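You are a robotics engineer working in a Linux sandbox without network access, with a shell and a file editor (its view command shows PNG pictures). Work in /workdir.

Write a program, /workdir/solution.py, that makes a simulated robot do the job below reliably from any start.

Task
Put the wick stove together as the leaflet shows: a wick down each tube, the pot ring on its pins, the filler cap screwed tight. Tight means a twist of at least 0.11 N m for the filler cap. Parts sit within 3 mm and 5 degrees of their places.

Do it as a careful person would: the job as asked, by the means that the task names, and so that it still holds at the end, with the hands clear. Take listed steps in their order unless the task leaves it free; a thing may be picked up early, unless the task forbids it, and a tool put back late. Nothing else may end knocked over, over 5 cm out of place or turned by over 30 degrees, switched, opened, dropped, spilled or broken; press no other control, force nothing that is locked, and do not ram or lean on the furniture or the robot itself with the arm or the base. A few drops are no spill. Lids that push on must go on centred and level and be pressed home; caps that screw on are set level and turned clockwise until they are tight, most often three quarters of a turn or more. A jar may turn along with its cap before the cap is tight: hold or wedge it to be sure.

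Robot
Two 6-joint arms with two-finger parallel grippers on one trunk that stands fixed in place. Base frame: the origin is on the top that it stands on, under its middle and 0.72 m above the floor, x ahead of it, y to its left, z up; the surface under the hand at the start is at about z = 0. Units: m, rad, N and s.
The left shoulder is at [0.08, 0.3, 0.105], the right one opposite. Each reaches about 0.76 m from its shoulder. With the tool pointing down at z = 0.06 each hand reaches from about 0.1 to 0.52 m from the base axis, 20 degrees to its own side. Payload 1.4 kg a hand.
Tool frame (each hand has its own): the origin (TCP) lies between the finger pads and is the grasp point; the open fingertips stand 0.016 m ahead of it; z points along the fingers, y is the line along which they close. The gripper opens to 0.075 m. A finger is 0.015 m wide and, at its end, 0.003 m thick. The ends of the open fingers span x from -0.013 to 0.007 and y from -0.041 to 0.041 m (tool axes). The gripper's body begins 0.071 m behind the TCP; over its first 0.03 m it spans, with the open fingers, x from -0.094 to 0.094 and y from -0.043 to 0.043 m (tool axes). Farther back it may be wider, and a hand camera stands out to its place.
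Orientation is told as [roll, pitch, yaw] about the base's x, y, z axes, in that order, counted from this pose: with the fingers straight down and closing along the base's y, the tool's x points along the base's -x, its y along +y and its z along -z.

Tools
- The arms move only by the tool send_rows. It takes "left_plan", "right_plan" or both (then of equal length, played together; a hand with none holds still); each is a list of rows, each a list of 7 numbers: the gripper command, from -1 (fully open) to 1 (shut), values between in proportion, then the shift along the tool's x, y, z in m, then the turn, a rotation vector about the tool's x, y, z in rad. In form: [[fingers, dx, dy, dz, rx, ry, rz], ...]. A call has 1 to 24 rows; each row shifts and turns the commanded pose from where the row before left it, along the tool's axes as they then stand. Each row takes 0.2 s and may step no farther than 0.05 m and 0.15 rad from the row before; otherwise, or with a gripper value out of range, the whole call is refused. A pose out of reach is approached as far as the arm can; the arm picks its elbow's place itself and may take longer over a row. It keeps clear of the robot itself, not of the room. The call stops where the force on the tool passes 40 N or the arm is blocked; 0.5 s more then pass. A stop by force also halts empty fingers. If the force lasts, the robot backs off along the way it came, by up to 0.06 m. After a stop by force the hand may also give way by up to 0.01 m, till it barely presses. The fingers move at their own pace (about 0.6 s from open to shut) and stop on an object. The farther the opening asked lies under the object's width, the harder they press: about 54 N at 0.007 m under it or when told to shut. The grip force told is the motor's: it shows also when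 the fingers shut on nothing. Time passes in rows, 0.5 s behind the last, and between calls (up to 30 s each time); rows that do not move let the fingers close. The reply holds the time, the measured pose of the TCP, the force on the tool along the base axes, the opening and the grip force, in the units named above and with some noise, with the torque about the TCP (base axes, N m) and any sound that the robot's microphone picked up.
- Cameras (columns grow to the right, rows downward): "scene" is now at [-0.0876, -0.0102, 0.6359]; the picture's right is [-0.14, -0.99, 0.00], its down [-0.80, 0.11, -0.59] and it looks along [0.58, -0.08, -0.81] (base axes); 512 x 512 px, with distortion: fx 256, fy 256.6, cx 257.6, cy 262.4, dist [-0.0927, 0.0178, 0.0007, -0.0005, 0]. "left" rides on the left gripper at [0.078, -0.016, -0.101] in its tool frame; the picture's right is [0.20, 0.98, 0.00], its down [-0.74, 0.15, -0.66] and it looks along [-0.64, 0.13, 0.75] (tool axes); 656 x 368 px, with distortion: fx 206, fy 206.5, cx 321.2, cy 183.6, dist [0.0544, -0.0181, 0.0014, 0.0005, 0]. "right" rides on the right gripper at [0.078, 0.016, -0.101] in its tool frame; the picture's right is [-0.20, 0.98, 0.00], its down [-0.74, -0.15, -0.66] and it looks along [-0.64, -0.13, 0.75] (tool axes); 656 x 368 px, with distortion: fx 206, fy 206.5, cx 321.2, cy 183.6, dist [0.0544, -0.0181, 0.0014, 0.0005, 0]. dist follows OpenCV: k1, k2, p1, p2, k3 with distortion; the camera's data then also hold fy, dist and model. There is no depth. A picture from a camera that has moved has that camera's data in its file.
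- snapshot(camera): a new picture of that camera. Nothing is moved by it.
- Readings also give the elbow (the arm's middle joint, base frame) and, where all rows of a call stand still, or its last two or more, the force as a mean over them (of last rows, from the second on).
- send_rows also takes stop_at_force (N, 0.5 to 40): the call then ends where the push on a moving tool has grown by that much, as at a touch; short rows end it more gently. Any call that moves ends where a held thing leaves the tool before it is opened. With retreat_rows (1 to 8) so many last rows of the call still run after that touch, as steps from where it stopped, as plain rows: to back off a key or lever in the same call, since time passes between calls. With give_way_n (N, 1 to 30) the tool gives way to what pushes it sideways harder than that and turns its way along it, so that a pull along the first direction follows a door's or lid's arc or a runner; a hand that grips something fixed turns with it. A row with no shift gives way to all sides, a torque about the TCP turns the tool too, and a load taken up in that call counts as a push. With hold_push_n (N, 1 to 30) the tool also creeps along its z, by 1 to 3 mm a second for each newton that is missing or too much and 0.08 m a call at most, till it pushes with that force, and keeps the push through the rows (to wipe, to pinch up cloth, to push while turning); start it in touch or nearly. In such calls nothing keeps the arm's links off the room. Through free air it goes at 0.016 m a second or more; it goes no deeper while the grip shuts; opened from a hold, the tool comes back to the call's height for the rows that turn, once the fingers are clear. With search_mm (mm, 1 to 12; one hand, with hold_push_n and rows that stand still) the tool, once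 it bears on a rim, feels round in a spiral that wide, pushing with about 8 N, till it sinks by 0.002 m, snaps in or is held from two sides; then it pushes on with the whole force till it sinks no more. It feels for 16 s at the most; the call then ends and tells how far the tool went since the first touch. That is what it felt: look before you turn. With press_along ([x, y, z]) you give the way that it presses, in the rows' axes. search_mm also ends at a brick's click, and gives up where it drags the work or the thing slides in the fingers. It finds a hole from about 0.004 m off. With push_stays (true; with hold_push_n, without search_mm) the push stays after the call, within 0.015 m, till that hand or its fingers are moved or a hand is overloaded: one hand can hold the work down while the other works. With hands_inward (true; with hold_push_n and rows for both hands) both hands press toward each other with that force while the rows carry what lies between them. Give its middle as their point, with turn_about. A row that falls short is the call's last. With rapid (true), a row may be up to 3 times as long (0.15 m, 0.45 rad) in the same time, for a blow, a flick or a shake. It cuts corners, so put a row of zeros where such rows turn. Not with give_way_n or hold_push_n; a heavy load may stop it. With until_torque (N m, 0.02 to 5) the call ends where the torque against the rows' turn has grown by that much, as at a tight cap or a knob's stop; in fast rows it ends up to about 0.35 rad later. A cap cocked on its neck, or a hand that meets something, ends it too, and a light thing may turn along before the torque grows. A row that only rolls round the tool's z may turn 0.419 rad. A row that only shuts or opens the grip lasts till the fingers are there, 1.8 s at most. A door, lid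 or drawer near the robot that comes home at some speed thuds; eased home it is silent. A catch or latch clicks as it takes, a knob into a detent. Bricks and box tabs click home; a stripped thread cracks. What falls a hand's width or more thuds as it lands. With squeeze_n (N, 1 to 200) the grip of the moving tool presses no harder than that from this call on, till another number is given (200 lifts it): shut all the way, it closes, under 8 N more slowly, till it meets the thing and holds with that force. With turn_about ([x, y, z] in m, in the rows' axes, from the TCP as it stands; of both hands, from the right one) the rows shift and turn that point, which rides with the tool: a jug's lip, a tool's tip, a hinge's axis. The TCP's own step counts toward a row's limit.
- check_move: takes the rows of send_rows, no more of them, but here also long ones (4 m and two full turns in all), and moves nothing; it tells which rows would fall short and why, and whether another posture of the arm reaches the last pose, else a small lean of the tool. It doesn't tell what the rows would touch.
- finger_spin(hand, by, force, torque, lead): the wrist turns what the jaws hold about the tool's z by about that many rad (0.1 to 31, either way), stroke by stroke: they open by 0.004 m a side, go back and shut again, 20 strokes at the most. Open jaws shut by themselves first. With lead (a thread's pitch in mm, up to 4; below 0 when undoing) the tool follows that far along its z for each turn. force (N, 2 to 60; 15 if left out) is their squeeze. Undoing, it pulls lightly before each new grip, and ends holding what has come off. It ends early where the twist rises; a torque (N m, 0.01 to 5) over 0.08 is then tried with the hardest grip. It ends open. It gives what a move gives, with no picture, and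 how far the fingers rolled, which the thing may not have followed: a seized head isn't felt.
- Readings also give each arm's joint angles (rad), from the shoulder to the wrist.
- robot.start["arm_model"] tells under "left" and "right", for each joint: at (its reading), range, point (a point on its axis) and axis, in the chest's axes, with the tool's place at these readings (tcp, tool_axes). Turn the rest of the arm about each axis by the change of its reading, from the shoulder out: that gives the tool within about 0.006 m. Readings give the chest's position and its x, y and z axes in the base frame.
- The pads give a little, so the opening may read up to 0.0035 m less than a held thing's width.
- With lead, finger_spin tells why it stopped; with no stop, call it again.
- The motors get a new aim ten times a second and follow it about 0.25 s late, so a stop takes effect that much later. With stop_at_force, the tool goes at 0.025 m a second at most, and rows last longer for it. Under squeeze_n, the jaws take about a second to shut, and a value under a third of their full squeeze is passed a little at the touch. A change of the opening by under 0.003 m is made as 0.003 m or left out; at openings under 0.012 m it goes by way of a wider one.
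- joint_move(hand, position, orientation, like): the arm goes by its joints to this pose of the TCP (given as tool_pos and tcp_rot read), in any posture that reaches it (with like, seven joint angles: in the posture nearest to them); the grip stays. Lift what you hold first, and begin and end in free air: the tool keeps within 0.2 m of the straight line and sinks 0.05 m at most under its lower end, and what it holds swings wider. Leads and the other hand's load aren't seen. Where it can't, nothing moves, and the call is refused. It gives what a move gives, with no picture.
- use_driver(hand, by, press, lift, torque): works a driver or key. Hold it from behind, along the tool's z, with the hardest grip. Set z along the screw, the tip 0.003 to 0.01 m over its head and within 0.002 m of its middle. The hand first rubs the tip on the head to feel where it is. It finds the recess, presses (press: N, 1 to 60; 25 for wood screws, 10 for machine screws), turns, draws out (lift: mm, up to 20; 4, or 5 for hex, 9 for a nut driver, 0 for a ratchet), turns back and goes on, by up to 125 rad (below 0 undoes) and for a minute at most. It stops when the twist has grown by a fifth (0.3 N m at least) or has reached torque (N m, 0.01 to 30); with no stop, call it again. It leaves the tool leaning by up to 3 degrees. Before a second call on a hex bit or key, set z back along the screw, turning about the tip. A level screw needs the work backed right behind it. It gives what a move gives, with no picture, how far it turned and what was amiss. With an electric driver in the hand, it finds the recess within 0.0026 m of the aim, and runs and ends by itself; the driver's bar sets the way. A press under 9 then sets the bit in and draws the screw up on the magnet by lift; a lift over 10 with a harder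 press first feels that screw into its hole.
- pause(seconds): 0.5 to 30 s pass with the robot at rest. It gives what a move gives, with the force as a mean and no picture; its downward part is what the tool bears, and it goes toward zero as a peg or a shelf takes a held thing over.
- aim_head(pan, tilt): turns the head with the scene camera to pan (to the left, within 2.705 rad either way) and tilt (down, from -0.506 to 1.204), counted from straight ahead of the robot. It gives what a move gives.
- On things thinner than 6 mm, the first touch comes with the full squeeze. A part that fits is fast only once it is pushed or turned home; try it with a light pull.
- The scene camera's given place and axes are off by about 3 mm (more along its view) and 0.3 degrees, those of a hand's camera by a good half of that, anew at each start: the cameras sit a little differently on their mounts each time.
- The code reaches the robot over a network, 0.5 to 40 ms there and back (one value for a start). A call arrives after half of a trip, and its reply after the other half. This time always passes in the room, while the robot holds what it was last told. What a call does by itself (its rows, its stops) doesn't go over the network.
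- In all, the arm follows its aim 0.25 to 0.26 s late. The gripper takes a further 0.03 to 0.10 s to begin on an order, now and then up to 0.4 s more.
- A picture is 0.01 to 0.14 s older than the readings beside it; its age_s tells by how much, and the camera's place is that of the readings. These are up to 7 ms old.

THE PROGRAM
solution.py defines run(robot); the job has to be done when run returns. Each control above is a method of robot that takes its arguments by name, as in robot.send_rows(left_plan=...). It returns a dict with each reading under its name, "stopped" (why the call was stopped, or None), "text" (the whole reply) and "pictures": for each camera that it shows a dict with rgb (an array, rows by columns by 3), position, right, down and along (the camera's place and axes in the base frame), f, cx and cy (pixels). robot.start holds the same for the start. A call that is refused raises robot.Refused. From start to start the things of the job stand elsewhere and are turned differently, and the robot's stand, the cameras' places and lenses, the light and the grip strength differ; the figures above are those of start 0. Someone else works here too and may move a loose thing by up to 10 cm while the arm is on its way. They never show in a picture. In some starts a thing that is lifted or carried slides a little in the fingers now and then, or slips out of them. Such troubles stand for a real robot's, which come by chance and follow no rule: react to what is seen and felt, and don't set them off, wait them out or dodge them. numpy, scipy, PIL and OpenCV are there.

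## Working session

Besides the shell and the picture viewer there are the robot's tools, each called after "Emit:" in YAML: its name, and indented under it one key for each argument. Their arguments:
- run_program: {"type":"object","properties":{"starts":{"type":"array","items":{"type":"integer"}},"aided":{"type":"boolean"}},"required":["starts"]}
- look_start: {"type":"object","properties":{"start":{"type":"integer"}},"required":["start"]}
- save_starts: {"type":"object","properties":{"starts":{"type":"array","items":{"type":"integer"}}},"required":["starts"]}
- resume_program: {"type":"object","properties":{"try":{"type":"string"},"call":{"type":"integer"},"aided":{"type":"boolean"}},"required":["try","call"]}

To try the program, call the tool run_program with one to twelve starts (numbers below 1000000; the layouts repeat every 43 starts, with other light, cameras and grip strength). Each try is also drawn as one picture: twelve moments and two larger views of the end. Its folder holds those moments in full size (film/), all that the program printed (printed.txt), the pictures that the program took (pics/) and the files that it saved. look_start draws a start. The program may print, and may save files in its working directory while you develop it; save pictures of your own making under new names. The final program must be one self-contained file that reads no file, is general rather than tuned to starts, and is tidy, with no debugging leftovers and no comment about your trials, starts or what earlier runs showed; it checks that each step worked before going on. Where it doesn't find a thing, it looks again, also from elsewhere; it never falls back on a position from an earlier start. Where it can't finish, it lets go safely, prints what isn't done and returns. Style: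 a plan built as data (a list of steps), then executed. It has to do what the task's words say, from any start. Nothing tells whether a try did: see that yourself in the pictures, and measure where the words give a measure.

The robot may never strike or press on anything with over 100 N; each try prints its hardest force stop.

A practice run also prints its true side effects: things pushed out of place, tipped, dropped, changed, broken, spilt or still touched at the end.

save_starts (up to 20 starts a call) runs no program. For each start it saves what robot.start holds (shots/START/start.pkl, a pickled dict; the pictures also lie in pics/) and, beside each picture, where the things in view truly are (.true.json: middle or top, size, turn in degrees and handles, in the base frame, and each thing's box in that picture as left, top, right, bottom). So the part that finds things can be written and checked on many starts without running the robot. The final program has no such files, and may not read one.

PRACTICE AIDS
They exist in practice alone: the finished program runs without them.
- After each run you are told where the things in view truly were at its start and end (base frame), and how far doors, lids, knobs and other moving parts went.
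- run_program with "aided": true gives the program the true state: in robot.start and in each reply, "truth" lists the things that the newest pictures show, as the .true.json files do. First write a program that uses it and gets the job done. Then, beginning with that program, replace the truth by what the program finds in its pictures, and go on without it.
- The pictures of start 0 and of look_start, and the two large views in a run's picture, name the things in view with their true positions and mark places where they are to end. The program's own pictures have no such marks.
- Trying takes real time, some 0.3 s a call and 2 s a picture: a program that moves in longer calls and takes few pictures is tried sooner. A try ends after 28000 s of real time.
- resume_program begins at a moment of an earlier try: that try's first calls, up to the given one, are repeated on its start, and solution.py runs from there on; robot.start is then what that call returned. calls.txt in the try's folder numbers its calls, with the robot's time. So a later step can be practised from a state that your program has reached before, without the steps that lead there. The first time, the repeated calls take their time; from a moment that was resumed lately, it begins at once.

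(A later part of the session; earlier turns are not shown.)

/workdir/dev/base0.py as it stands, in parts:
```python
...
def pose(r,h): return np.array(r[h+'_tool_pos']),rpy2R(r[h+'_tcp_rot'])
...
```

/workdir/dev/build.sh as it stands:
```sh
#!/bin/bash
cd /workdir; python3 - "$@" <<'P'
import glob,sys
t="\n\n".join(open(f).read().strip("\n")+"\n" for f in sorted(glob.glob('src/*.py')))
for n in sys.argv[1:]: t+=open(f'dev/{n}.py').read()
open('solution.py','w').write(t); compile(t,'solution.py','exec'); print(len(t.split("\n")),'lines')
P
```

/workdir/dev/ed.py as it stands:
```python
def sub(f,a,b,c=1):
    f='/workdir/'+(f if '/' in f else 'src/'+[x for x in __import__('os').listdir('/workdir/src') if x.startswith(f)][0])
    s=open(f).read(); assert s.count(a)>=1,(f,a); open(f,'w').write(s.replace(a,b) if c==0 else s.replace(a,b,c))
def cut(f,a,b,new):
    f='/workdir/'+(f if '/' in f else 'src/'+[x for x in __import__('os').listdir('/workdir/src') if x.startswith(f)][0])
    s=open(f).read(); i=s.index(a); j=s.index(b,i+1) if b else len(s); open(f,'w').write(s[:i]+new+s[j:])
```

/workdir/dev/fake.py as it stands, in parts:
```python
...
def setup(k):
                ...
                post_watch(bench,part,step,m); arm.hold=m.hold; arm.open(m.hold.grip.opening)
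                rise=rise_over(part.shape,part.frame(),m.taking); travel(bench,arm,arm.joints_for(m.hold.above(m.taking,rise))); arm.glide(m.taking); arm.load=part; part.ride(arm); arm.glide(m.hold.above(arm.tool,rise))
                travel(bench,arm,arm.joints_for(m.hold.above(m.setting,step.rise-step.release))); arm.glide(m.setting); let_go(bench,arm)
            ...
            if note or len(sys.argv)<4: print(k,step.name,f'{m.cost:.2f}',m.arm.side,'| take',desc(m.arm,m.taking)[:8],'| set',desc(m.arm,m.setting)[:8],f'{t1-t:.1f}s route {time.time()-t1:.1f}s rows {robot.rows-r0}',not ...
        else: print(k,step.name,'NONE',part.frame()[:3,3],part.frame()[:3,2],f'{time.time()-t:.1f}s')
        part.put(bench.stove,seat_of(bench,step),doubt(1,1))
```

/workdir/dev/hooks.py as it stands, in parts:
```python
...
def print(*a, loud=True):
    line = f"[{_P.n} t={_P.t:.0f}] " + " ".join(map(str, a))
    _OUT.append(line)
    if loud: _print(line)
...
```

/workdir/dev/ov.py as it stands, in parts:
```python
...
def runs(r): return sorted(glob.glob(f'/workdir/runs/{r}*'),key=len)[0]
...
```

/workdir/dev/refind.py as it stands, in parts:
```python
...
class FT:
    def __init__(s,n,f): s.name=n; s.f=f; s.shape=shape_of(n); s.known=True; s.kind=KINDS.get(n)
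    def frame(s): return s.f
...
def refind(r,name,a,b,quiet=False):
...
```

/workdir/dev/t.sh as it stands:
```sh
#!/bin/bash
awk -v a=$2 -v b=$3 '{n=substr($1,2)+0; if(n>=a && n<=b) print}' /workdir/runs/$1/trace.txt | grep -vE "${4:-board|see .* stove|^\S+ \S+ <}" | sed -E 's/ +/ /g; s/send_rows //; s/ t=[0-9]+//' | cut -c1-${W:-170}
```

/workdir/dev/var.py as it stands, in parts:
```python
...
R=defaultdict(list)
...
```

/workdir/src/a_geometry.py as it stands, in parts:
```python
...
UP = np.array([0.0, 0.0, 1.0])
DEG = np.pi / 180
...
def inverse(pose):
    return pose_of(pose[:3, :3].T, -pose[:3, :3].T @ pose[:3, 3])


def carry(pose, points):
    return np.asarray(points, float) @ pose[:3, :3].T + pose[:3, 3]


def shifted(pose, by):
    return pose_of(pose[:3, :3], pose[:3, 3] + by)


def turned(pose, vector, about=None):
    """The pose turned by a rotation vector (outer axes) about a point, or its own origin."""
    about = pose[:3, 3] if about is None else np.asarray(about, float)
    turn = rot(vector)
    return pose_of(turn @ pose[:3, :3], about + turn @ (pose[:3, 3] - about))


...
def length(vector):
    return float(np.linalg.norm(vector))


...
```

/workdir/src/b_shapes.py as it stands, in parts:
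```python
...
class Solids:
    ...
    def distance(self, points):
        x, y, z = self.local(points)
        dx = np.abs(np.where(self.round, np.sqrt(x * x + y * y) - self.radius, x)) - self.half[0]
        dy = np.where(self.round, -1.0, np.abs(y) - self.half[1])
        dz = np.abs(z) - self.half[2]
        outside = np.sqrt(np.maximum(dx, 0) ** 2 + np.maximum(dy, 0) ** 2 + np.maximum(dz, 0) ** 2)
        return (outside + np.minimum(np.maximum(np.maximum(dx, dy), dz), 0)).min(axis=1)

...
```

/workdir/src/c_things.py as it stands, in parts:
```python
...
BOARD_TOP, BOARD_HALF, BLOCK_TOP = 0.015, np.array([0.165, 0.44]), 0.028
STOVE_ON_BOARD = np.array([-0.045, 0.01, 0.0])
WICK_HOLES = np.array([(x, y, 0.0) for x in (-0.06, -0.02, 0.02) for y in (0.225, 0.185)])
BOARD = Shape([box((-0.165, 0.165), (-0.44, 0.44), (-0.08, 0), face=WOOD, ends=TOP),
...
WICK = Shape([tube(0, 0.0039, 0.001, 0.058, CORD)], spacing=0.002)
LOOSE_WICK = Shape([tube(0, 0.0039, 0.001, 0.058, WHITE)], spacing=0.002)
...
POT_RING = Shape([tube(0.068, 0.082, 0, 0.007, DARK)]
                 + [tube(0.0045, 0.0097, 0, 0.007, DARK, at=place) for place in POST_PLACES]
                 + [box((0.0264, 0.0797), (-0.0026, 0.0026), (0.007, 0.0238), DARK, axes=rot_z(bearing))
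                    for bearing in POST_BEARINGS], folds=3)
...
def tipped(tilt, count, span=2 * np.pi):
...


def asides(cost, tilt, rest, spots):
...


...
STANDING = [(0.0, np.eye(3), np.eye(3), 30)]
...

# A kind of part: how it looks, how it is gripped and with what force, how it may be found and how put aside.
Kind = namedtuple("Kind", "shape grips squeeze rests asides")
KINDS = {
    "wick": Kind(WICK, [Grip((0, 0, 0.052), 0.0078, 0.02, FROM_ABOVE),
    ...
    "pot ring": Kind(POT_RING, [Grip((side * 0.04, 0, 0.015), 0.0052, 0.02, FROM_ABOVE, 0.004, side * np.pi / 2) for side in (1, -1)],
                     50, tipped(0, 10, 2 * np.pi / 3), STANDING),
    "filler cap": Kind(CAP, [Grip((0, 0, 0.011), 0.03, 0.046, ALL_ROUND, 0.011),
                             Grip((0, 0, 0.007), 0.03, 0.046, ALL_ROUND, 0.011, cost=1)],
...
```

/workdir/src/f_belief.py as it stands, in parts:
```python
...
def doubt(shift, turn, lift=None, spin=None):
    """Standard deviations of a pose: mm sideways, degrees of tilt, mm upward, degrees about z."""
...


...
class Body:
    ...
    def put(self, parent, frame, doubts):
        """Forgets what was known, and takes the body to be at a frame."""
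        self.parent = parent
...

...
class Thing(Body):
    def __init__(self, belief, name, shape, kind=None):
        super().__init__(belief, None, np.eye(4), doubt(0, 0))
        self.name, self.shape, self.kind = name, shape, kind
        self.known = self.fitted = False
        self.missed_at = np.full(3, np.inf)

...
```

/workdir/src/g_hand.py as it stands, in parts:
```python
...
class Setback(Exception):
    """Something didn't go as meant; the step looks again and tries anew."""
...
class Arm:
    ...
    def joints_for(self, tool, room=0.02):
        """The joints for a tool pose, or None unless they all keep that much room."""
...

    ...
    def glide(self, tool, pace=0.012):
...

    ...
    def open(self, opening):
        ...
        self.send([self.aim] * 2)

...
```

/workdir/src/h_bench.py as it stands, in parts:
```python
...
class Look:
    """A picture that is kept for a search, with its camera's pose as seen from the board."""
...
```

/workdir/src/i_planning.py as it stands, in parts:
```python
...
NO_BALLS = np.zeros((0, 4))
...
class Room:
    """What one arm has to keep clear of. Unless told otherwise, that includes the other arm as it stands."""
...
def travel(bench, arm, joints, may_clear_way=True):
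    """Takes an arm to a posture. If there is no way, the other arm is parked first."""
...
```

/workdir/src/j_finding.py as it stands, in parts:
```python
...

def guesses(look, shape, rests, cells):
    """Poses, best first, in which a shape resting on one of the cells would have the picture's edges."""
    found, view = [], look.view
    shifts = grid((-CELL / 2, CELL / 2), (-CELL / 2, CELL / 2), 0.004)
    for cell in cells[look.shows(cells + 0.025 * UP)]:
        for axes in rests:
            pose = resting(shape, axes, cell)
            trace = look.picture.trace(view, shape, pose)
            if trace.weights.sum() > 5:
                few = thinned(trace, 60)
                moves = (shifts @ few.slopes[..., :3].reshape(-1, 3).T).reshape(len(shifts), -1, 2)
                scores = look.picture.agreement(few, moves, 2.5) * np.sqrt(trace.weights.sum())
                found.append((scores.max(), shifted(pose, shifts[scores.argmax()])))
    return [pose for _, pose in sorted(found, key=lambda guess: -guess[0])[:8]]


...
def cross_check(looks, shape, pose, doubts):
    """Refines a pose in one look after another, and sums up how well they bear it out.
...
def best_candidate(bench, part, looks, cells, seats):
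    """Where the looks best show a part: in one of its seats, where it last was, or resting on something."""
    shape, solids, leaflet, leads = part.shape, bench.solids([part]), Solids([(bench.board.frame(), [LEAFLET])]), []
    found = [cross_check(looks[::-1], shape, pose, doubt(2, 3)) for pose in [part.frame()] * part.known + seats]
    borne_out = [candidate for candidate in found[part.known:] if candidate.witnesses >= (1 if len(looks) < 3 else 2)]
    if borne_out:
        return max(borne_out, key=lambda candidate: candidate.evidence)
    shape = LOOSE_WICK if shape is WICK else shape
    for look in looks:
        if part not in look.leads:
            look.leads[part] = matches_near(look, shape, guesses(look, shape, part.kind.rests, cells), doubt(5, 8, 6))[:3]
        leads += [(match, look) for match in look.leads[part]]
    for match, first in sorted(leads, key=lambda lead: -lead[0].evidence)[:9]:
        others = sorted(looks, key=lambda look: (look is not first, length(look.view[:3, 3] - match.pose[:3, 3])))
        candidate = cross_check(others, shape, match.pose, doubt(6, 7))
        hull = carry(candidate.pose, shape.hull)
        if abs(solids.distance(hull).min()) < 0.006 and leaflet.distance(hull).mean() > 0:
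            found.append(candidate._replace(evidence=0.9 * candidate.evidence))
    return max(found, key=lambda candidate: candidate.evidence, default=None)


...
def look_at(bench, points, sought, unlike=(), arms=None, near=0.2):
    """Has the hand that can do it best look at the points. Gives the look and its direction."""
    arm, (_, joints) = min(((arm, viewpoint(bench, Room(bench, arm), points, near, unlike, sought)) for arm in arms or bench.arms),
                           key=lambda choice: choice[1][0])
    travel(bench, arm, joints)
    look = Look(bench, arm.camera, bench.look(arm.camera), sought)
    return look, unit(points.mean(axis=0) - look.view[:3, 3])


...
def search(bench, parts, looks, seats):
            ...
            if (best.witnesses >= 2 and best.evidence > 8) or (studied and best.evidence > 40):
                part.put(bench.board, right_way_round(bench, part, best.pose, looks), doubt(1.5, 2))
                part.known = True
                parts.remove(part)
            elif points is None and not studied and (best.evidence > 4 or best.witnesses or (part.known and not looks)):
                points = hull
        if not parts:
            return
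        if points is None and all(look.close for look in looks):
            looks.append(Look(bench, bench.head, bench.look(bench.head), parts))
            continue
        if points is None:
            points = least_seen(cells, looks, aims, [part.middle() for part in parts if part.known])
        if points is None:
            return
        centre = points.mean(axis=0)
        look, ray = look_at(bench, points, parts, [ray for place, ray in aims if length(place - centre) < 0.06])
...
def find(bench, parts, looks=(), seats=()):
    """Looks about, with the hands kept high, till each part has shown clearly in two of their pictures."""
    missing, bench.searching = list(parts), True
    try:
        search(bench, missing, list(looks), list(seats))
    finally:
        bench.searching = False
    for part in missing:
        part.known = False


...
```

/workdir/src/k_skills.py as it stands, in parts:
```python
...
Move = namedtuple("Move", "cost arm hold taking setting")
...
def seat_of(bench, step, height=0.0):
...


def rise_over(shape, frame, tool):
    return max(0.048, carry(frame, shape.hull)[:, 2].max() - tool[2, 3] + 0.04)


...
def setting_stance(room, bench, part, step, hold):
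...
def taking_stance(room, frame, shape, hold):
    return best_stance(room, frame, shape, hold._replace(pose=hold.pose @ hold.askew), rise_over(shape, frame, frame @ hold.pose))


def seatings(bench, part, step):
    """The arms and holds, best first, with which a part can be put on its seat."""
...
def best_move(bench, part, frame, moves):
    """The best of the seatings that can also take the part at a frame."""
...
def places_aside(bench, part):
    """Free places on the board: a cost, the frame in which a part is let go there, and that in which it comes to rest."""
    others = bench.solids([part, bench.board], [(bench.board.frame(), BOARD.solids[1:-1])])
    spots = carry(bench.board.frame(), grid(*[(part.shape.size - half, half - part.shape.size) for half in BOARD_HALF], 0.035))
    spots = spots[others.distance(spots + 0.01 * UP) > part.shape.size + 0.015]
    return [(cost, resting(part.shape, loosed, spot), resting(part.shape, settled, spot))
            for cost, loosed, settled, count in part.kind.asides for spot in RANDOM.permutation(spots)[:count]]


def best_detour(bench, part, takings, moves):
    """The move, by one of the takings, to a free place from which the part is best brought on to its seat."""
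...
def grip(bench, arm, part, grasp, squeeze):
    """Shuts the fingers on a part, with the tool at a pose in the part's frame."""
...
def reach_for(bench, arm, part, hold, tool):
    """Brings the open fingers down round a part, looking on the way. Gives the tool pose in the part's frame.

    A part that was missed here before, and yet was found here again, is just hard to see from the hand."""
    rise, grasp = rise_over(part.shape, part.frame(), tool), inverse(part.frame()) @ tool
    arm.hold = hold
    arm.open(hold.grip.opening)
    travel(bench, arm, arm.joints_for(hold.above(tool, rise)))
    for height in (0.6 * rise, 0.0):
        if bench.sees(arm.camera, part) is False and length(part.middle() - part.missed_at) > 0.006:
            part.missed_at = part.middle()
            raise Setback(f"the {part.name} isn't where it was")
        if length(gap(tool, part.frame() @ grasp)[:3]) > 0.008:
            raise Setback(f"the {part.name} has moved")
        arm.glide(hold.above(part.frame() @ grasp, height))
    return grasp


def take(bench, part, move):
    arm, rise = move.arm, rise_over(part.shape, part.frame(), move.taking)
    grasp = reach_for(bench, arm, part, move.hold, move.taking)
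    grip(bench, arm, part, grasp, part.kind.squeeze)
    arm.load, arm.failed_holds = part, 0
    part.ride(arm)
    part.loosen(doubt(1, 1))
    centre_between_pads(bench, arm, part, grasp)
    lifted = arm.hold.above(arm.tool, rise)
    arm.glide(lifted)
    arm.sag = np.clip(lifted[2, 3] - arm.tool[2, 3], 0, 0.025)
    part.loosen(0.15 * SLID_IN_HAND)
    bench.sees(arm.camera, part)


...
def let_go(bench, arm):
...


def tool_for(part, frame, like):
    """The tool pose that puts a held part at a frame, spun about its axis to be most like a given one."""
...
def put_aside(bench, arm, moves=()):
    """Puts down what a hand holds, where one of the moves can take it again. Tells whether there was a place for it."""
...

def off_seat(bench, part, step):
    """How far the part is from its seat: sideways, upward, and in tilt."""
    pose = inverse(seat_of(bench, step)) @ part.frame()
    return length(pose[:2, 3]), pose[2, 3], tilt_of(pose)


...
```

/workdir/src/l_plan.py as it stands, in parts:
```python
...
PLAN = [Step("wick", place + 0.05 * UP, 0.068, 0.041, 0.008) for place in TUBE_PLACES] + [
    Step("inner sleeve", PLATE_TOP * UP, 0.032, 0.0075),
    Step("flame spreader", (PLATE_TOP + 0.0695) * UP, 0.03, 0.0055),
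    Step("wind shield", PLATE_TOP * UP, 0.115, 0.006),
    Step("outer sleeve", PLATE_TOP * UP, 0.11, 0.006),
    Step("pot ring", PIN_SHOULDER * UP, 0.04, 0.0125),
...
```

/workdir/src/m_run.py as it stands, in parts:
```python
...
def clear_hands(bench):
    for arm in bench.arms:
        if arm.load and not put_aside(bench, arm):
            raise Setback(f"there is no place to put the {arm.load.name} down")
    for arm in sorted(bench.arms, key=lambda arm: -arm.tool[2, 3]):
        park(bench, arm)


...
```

View /workdir/view/a.png

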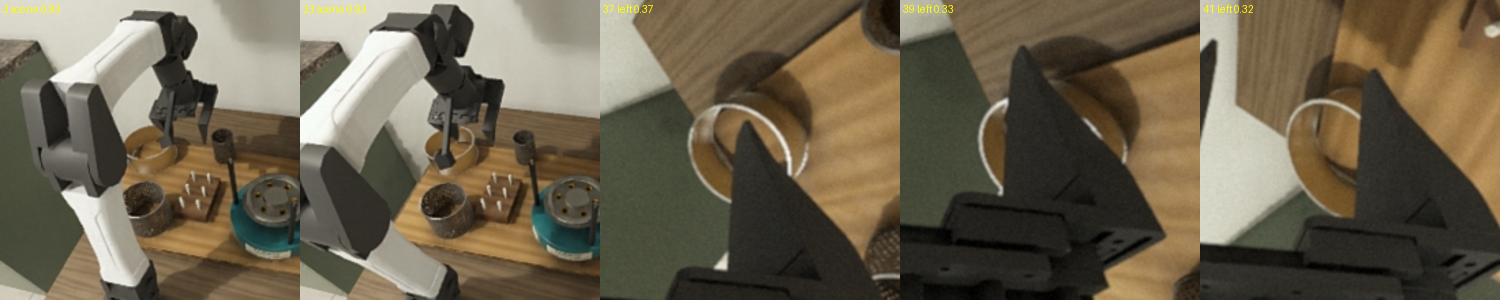

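```bash
cd /workdir/dev; cp -r ../src /tmp/src_032; cat > /tmp/e.py <<'E'
from ed import *
# slanted rests
sub('c_','''# A kind of part: how it looks, how it is gripped and with what force, how it may be found and how put aside.
Kind = namedtuple("Kind", "shape grips squeeze rests asides")
''','''# A kind of part: how it looks, how it is gripped and with what force, how it usually rests, how it is put aside,
# and how it may be propped on something after a fall.
Kind = namedtuple("Kind", "shape grips squeeze rests asides propped", defaults=(tipped(35, 12) + tipped(65, 16),))
''')
sub('c_','''                     50, tipped(0, 10, 2 * np.pi / 3), STANDING),
''','''                     50, tipped(0, 10, 2 * np.pi / 3), asides(0, 0, 0, 1) + asides(2.5, 15, 0, 1),
                     [tilt @ spin for tilt in tipped(30, 8) for spin in tipped(0, 5, 2 * np.pi / 3)]),
''')
sub('f_','self.known = self.fitted = False','self.known = self.fitted = self.was_lost = False')
sub('j_','''    shape = LOOSE_WICK if shape is WICK else shape
''','''    shape, rests = LOOSE_WICK if shape is WICK else shape, part.kind.rests + part.kind.propped * part.was_lost
''')
sub('j_','guesses(look, shape, part.kind.rests, cells)','guesses(look, shape, rests, cells)')
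sub('j_','''        part.known = False
''','''        part.known, part.was_lost = False, True
''')
# looks
sub('j_','''    travel(bench, arm, joints)
    look = Look(bench, arm.camera''','''    if joints is not None:
        travel(bench, arm, joints)
    look = Look(bench, arm.camera''')
sub('j_','if points is None and all(look.close for look in looks):','if points is None and all(look.close for look in looks[-6:]):')
# rise
sub('k_','''def rise_over(shape, frame, tool):
    return max(0.048, carry(frame, shape.hull)[:, 2].max() - tool[2, 3] + 0.04)
''','''def rise_over(shape, frame, hold):
    """How far a hand is drawn back from a hold to be clear of the part."""
    overhang = 0.0 if hold.grip.on_wall else carry(frame, shape.hull)[:, 2].max() - (frame @ hold.pose)[2, 3]
    return max(0.048, overhang + 0.04)
''')
sub('k_','rise_over(shape, frame, frame @ hold.pose))','rise_over(shape, frame, hold))')
sub('k_','rise_over(part.shape, part.frame(), tool), inverse','rise_over(part.shape, part.frame(), hold), inverse')
sub('k_','rise_over(part.shape, part.frame(), move.taking)','rise_over(part.shape, part.frame(), move.hold)')
# ring aside
sub('c_','''STOVE_ON_BOARD = np.array([-0.045, 0.01, 0.0])
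''','''STOVE_ON_BOARD, ON_RAILS = np.array([-0.045, 0.01, 0.0]), np.array([0.06, -0.306, 0.012])
''')
sub('k_','''    """Free places on the board: a cost, the frame in which a part is let go there, and that in which it comes to rest."""
''','''    """Free places on the board: a cost, the frame in which a part is let go there, and that in which it comes to rest.

    The pot ring is so big that it only has room on its rails."""
''')
sub('k_','''    spots = spots[others.distance(spots + 0.01 * UP) > part.shape.size + 0.015]
''','''    spots = spots[others.distance(spots + 0.01 * UP) > part.shape.size + 0.015]
    if part.shape is POT_RING:
        spots = carry(bench.board.frame(), [ON_RAILS])
''')
sub('k_','''def off_seat(bench, part, step):''','''def lower_and_let_go(bench, arm):
    """Lowers what a hand holds onto whatever is under it."""
    solids, hull = bench.solids([arm.load]), arm.load.hull()
    way = next((way for way in np.arange(0, 0.4, 0.002) if solids.distance(hull - way * UP).min() < 0.002), 0.0)
    arm.glide(shifted(arm.tool, -way * UP), 0.006)
    let_go(bench, arm)


def off_seat(bench, part, step):''')
sub('m_','''        if arm.load and not put_aside(bench, arm):
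            raise Setback(f"there is no place to put the {arm.load.name} down")
''','''        if arm.load and (len(arm.mishaps) > 2 or not put_aside(bench, arm)):
            lower_and_let_go(bench, arm)
''')
E
PYTHONPATH=. python3 /tmp/e.py; ../dev/build.sh hooks
sed -i 's/s.known=True; s.kind=KINDS.get(n)/s.known=True; s.kind=KINDS.get(n); s.was_lost=bool(os.environ.get("LOST"))/' refind.py
sed -i 's/rise_over(part.shape,part.frame(),m.taking)/rise_over(part.shape,part.frame(),m.hold)/' fake.py
python3 - <<'E'
import pickle,numpy as np
L=[l for l in pickle.load(open('../runs/032_start262/log.pkl','rb')) if l['name']=='board' and 60<l['n']<100]
A=dict(L[-1]['all']); print((np.linalg.inv(A['board'])@A['pot ring']).round(3))
E
(LOST=1 Q=1 python3 refind.py 'pot ring' 032_start264:848:900;  LOST=1 Q=1 python3 refind.py 'wind shield' 032_start264:555:600) > /tmp/a.txt & LOST=1 python3 refind.py wick 032_start261:607:655 | tail -8; wait; cat /tmp/a.txt
```

```text
2238 lines
[[ 1.    -0.005 -0.005  0.062]
 [ 0.005  1.    -0.004 -0.316]
 [ 0.005  0.004  1.     0.01 ]
 [ 0.     0.     0.     1.   ]]
   640 left ev -2 wit 0 at [ 0.365 -0.032  0.114] tilt 91 off 207 4s 
   642 right ev -8 wit 0 at [ 0.365 -0.032  0.114] tilt 91 off 207 5s 
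   644 right ev -9 wit 0 at [ 0.365 -0.032  0.114] tilt 91 off 207 4s 
   646 right ev -9 wit 0 at [ 0.365 -0.032  0.114] tilt 90 off 207 4s 
   648 left ev -9 wit 0 at [ 0.365 -0.032  0.114] tilt 91 off 207 3s 
   650 right ev -7 wit 0 at [ 0.207 -0.016  0.063] tilt 97 off 266 6s 
   653 left ev 12 wit 1 at [0.41  0.158 0.04 ] tilt 40 off 3 5s 
   655 right ev 12 wit 1 at [0.41  0.158 0.04 ] tilt 40 off 3 5s 
032_start264 pot ring 848 900 truth [([0.422, -0.103, 0.075], 34)]
   851 right -
   865 right ev 221 wit 4 at [ 0.43  -0.103  0.071] tilt 34 off 9 9s PHANTOM
032_start264 wind shield 555 600 truth [([0.453, 0.047, 0.067], 24)]
   559 left -
```

```bash
cd /workdir/dev; sed -i 's/np.array(\[0.06, -0.306, 0.012\])/np.array([0.06, -0.315, 0.012])/' ../src/c_things.py; ../dev/build.sh hooks; W=150 ../dev/t.sh 032_start264 653 720 'rows=|see ' | grep -a "candidate wind\|move" | tail -4; cat > /tmp/t.py <<'E'
import os,sys; sys.path.insert(0,'/workdir/dev')
from refind import *
import refind as R
run=runs('032_start264'); L=pickle.load(open(run+'/log.pkl','rb'))
T=[l for l in L if l['name']=='wind shield' and l['n']>653 and l['res']][0]; print(T['n'],T['frame'].round(3)); B=[l for l in L if l['name']=='board' and l['n']==T['n']][0]['frame']
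old=R.best_candidate
def bc(bench,part,looks,cells,seats):
    k=looks[-1]; pose=bench.board.frame()@inverse(B)@T['frame']
    c=cross_check([k],part.shape,pose,doubt(2,3)); g=guesses(k,part.shape,part.kind.rests+part.kind.propped,cells)
    m=carry(pose,part.shape.middle)
    print('      true: ev %.0f wit %d'%(c.evidence,c.witnesses),'guess dists',[round(1000*length(carry(p,part.shape.middle)-m)) for p in g], 'rest %.3f'%bench.solids([part]).distance(carry(pose,part.shape.hull)).min())
    return old(bench,part,looks,cells,seats)
R.best_candidate=bc
R.refind('032_start264','wind shield',555,576)
E
LOST=1 python3 /tmp/t.py
```

```text
2238 lines
[714] candidate wind shield: ev -0 wit 1 at [0.308 0.031 0.162] tilt 89 looks 6
[716] candidate wind shield: ev -36 wit 1 at [ 0.39 -0.308 0.056] tilt 2 looks 7
[718] candidate wind shield: ev -9 wit 1 at [ 0.337 -0.101 0.156] tilt 91 looks 8
[720] candidate wind shield: ev -25 wit 1 at [ 0.337 -0.101 0.156] tilt 91 looks 9
767 [[ 0.463 -0.807  0.367  0.444]
 [ 0.817  0.549  0.175  0.042]
 [-0.343  0.219  0.914  0.043]
 [ 0.     0.     0.     1.   ]]
032_start264 wind shield 555 576 truth [([0.453, 0.047, 0.067], 24)]
      true: ev 50 wit 1 guess dists [176, 147, 109, 133, 139, 98, 85, 103] rest 0.000
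   559 left ev 4 wit 0 at [ 0.35  -0.065  0.167] tilt 88 off 182 1s 
      true: ev 8 wit 0 guess dists [146, 152, 172, 193, 169, 382, 391, 375] rest 0.000
   560 scene ev 6 wit 0 at [0.273 0.09  0.089] tilt 70 off 187 13s 
      true: ev 0 wit 0 guess dists [357, 377, 352, 382, 369, 386, 352, 296] rest 0.000
   562 right ev 7 wit 0 at [ 0.377 -0.234  0.092] tilt 32 off 292 4s 
      true: ev 0 wit 0 guess dists [408, 406, 408, 107, 404, 409, 412, 103] rest 0.000
   564 right ev 6 wit 0 at [0.273 0.09  0.089] tilt 70 off 187 5s 
      true: ev 3 wit 0 guess dists [236, 236, 275, 214, 269, 271, 137, 229] rest 0.000
   566 left ev -4 wit 0 at [0.273 0.09  0.089] tilt 70 off 186 6s 
      true: ev 28 wit 1 guess dists [217, 139, 207, 174, 127, 118, 221, 120] rest 0.000
   568 left ev -12 wit 0 at [0.657 0.149 0.062] tilt 34 off 228 6s 
      true: ev 5 wit 0 guess dists [320, 162, 306, 114, 526, 125, 301, 125] rest 0.000
   570 right ev -11 wit 1 at [0.657 0.146 0.062] tilt 34 off 227 6s 
      true: ev 0 wit 0 guess dists [159, 248, 178, 269, 264, 261, 265, 255] rest 0.000
   572 left ev -27 wit 1 at [0.657 0.147 0.062] tilt 34 off 227 5s 
      true: ev 21 wit 1 guess dists [304, 266, 60, 47, 175, 275, 182, 59] rest 0.000
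   574 left ev -30 wit 1 at [0.657 0.147 0.062] tilt 34 off 227 6s 
      true: ev 0 wit 0 guess dists [409, 451, 419, 425, 110, 377, 411, 412] rest 0.000
   576 left ev -30 wit 1 at [0.657 0.148 0.062] tilt 34 off 228 5s 
```

```bash
cd /workdir/dev; sed -i 's/defaults=(tipped(35, 12) + tipped(65, 16),))/defaults=(tipped(23, 14) + tipped(40, 12) + tipped(65, 16),))/' ../src/c_things.py; ../dev/build.sh hooks; LOST=1 Q=1 python3 refind.py 'wind shield' 032_start264:555:600 > /tmp/a.txt & LOST=1 python3 refind.py wick 032_start261:607:655 032_start261:656:702 | grep -a "off [0-9] \|truth\|PHANTOM" | head; wait; cat /tmp/a.txt
cd /workdir; cat > /tmp/t.py <<'E'
import os,sys; sys.path.insert(0,'/workdir/dev'); os.chdir('/workdir')
from fake import *
for k in (0,29):
  robot,bench=setup(k); bench.searching=False
  for part,step in zip(bench.parts,PLAN):
    if part.name=='pot ring': break
    part.put(bench.stove,seat_of(bench,step),doubt(1,1))
  moves=seatings(bench,part,step); m=best_move(bench,part,part.frame(),moves); arm=m.arm
  for piv in (0,12,-12,21,-21,35,-35):
    hold=m.hold._replace(pose=m.hold.pose@turned(np.eye(4),[0,piv*DEG,0],m.hold.pinch)); t=time.time()
    d=best_detour(bench,part,[Move(0,arm,hold,None,None)],moves)
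    print(k,arm.side,piv,'set',round(setting_stance(Room(bench,arm,[part],NO_BALLS),bench,part,step,hold).cost,1),'aside',round(d.cost,1),f'{time.time()-t:.1f}s')
E
python3 /tmp/t.py
```

```text
2238 lines
032_start261 wick 607 655 truth [([0.409, 0.156, 0.039], 40)]
   640 left ev 5 wit 0 at [0.411 0.158 0.04 ] tilt 41 off 3 3s 
   642 right ev 2 wit 0 at [0.411 0.158 0.04 ] tilt 41 off 3 4s 
   648 left ev 4 wit 0 at [0.411 0.158 0.04 ] tilt 41 off 3 2s 
   653 left ev 12 wit 1 at [0.41  0.158 0.04 ] tilt 40 off 3 4s 
   655 right ev 12 wit 1 at [0.41  0.158 0.04 ] tilt 40 off 3 3s 
032_start261 wick 656 702 truth [([0.409, 0.156, 0.039], 40), ([0.315, -0.06, 0.094], 180)]
032_start264 wind shield 555 600 truth [([0.453, 0.047, 0.067], 24)]
   568 left ev 80 wit 2 at [0.454 0.047 0.068] tilt 24 off 1 7s FOUND
0 right 0 set 0.9 aside 3.3 0.1s
0 right 12 set inf aside 3.2 0.2s
0 right -12 set 0.9 aside 3.4 0.2s
0 right 21 set inf aside 3.2 0.3s
0 right -21 set 0.9 aside 3.5 0.2s
0 right 35 set inf aside 3.2 0.3s
0 right -35 set 0.9 aside 5.7 0.1s
29 right 0 set 1.0 aside 3.5 0.2s
29 right 12 set inf aside 3.4 0.2s
29 right -12 set 0.9 aside 3.6 0.2s
29 right 21 set inf aside 3.4 0.2s
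29 right -21 set 0.9 aside 3.9 0.3s
29 right 35 set inf aside 3.3 0.3s
29 right -35 set 0.9 aside 5.8 0.1s
```

```bash
cd /workdir; cat > dev/aside.py <<'E'


# dev: make set_down fail twice for some parts, so that they are put aside; give up on the cap while holding it
_fails = {}
_set_down = set_down
def set_down(bench, part, step, move):
    if part.name in ("pot ring", "wind shield", "filler cap") and _fails.get(part.name, 0) < (99 if part.name == "filler cap" else 2):
        _fails[part.name] = _fails.get(part.name, 0) + 1
        travel(bench, move.arm, move.arm.joints_for(tool_for(part, seat_of(bench, step, step.rise), move.setting)))
        raise Setback("dev aside")
    return _set_down(bench, part, step, move)
_put_aside = put_aside
def put_aside(bench, arm, moves=()):
    return arm.load.name != "filler cap" and _put_aside(bench, arm, moves)
E
dev/build.sh hooks aside
```

```text
2252 lines
```

Emit:
run_program:
  starts: [266,267]
  aided: true

```text
start 266: the program ran to its end; ended at 878 s after 493 calls; force stops 0; side effects: none; picture: runs/033_start266/film.png
truly, at the start (base frame, m): waxed wick middle [0.3, 0.295, 0.044], turned -90.0 degrees; waxed wick middle [0.34, 0.295, 0.044], turned -90.0 degrees; waxed wick middle [0.38, 0.295, 0.044], turned -90.0 degrees; waxed wick middle [0.3, 0.255, 0.044], turned -90.0 degrees; waxed wick middle [0.34, 0.255, 0.044], turned -90.0 degrees; waxed wick middle [0.38, 0.255, 0.044], turned -90.0 degrees; inner sleeve middle [0.488, 0.1, 0.053], turned -99.0 degrees; outer sleeve middle [0.207, 0.445, 0.055], turned 81.0 degrees; wind shield middle [0.536, 0.311, 0.041], turned -69.0 degrees; flame spreader middle [0.197, -0.168, 0.028], turned 63.0 degrees; pot ring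 middle [0.42, -0.236, 0.039], turned -90.0 degrees; filler cap middle [0.225, -0.346, 0.024], turned 6.0 degrees; wick board middle [0.36, 0.07, 0.022], turned -90.0 degrees; stove tank middle [0.315, 0.059, 0.111], turned -90.0 degrees; wick stove leaflet middle [0.628, -0.19, 0.133], turned -90.0 degrees
truly, at the end (base frame, m): inner sleeve middle [0.314, 0.08, 0.143], turned -98.0 degrees; outer sleeve middle [0.315, 0.079, 0.145], turned -22.0 degrees; wind shield middle [0.315, 0.08, 0.133], turned -101.0 degrees; flame spreader middle [0.315, 0.081, 0.186], turned 99.0 degrees; pot ring middle [0.314, 0.089, 0.207], turned -90.0 degrees; filler cap middle [0.414, -0.07, 0.03], turned 42.0 degrees; stove tank middle [0.315, 0.06, 0.111], turned -90.0 degrees; wick board middle [0.36, 0.07, 0.022], turned -90.0 degrees; wick stove leaflet middle [0.628, -0.19, 0.133], turned -90.0 degrees
[284 t=540] setback: dev aside
[287 t=543] setback: dev aside
[383 t=696] setback: dev aside
[386 t=698] setback: dev aside
[442 t=806] setback: dev aside
[448 t=814] setback: dev aside
[453 t=820] setback: dev aside
[458 t=826] setback: dev aside
[463 t=832] setback: dev aside
[468 t=838] setback: dev aside
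[473 t=844] setback: dev aside
[479 t=856] setback: dev aside
[483 t=856] setback: the filler cap has slid in the fingers
[487 t=856] setback: the filler cap has slid in the fingers
[493 t=878] not done: filler cap
[493 t=878] finished; cpu 292

start 267: the program ran to its end; ended at 839 s after 493 calls; force stops 0; side effects: none; picture: runs/033_start267/film.png
truly, at the start (base frame, m): waxed wick middle [0.3, 0.295, 0.044], turned -90.0 degrees; waxed wick middle [0.34, 0.295, 0.044], turned -90.0 degrees; waxed wick middle [0.38, 0.295, 0.044], turned -90.0 degrees; waxed wick middle [0.3, 0.255, 0.044], turned -90.0 degrees; waxed wick middle [0.34, 0.255, 0.044], turned -90.0 degrees; waxed wick middle [0.38, 0.255, 0.044], turned -90.0 degrees; inner sleeve middle [0.429, 0.284, 0.053], turned -84.0 degrees; outer sleeve middle [0.266, 0.449, 0.055], turned 146.0 degrees; wind shield middle [0.46, 0.428, 0.043], turned -95.0 degrees; flame spreader middle [0.214, -0.311, 0.028], turned -54.0 degrees; pot ring middle [0.42, -0.236, 0.039], turned -90.0 degrees; filler cap middle [0.212, -0.118, 0.024], turned -4.0 degrees; wick board middle [0.36, 0.07, 0.022], turned -90.0 degrees; stove tank middle [0.315, 0.059, 0.111], turned -90.0 degrees; wick stove leaflet middle [0.628, -0.19, 0.133], turned -90.0 degrees
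truly, at the end (base frame, m): inner sleeve middle [0.314, 0.08, 0.143], turned -118.0 degrees; outer sleeve middle [0.315, 0.08, 0.145], turned 70.0 degrees; wind shield middle [0.316, 0.081, 0.133], turned 179.0 degrees; flame spreader middle [0.314, 0.079, 0.186], turned 67.0 degrees; pot ring middle [0.314, 0.089, 0.207], turned -90.0 degrees; filler cap middle [0.332, -0.109, 0.024], turned 45.0 degrees; stove tank middle [0.315, 0.059, 0.111], turned -90.0 degrees; wick board middle [0.36, 0.07, 0.022], turned -90.0 degrees; wick stove leaflet middle [0.628, -0.19, 0.133], turned -90.0 degrees
[284 t=516] setback: dev aside
[287 t=519] setback: dev aside
[389 t=686] setback: dev aside
[392 t=689] setback: dev aside
[450 t=796] setback: dev aside
[456 t=804] setback: dev aside
[460 t=804] setback: the filler cap has slid in the fingers
[464 t=804] setback: the filler cap has slid in the fingers
[468 t=804] setback: the filler cap has slid in the fingers
[472 t=804] setback: the filler cap has slid in the fingers
[476 t=804] setback: the filler cap has slid in the fingers
[480 t=804] setback: the filler cap has slid in the fingers
[484 t=804] setback: the filler cap has slid in the fingers
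[488 t=804] setback: the filler cap has slid in the fingers
[493 t=839] not done: filler cap
[493 t=839] finished; cpu 248
```

```bash
cd /workdir; grep -q '^ATTEMPTS = 5' dev/drops.py || echo 'ATTEMPTS = 5' >> dev/drops.py; dev/build.sh hooks drops
```

```text
2277 lines
```

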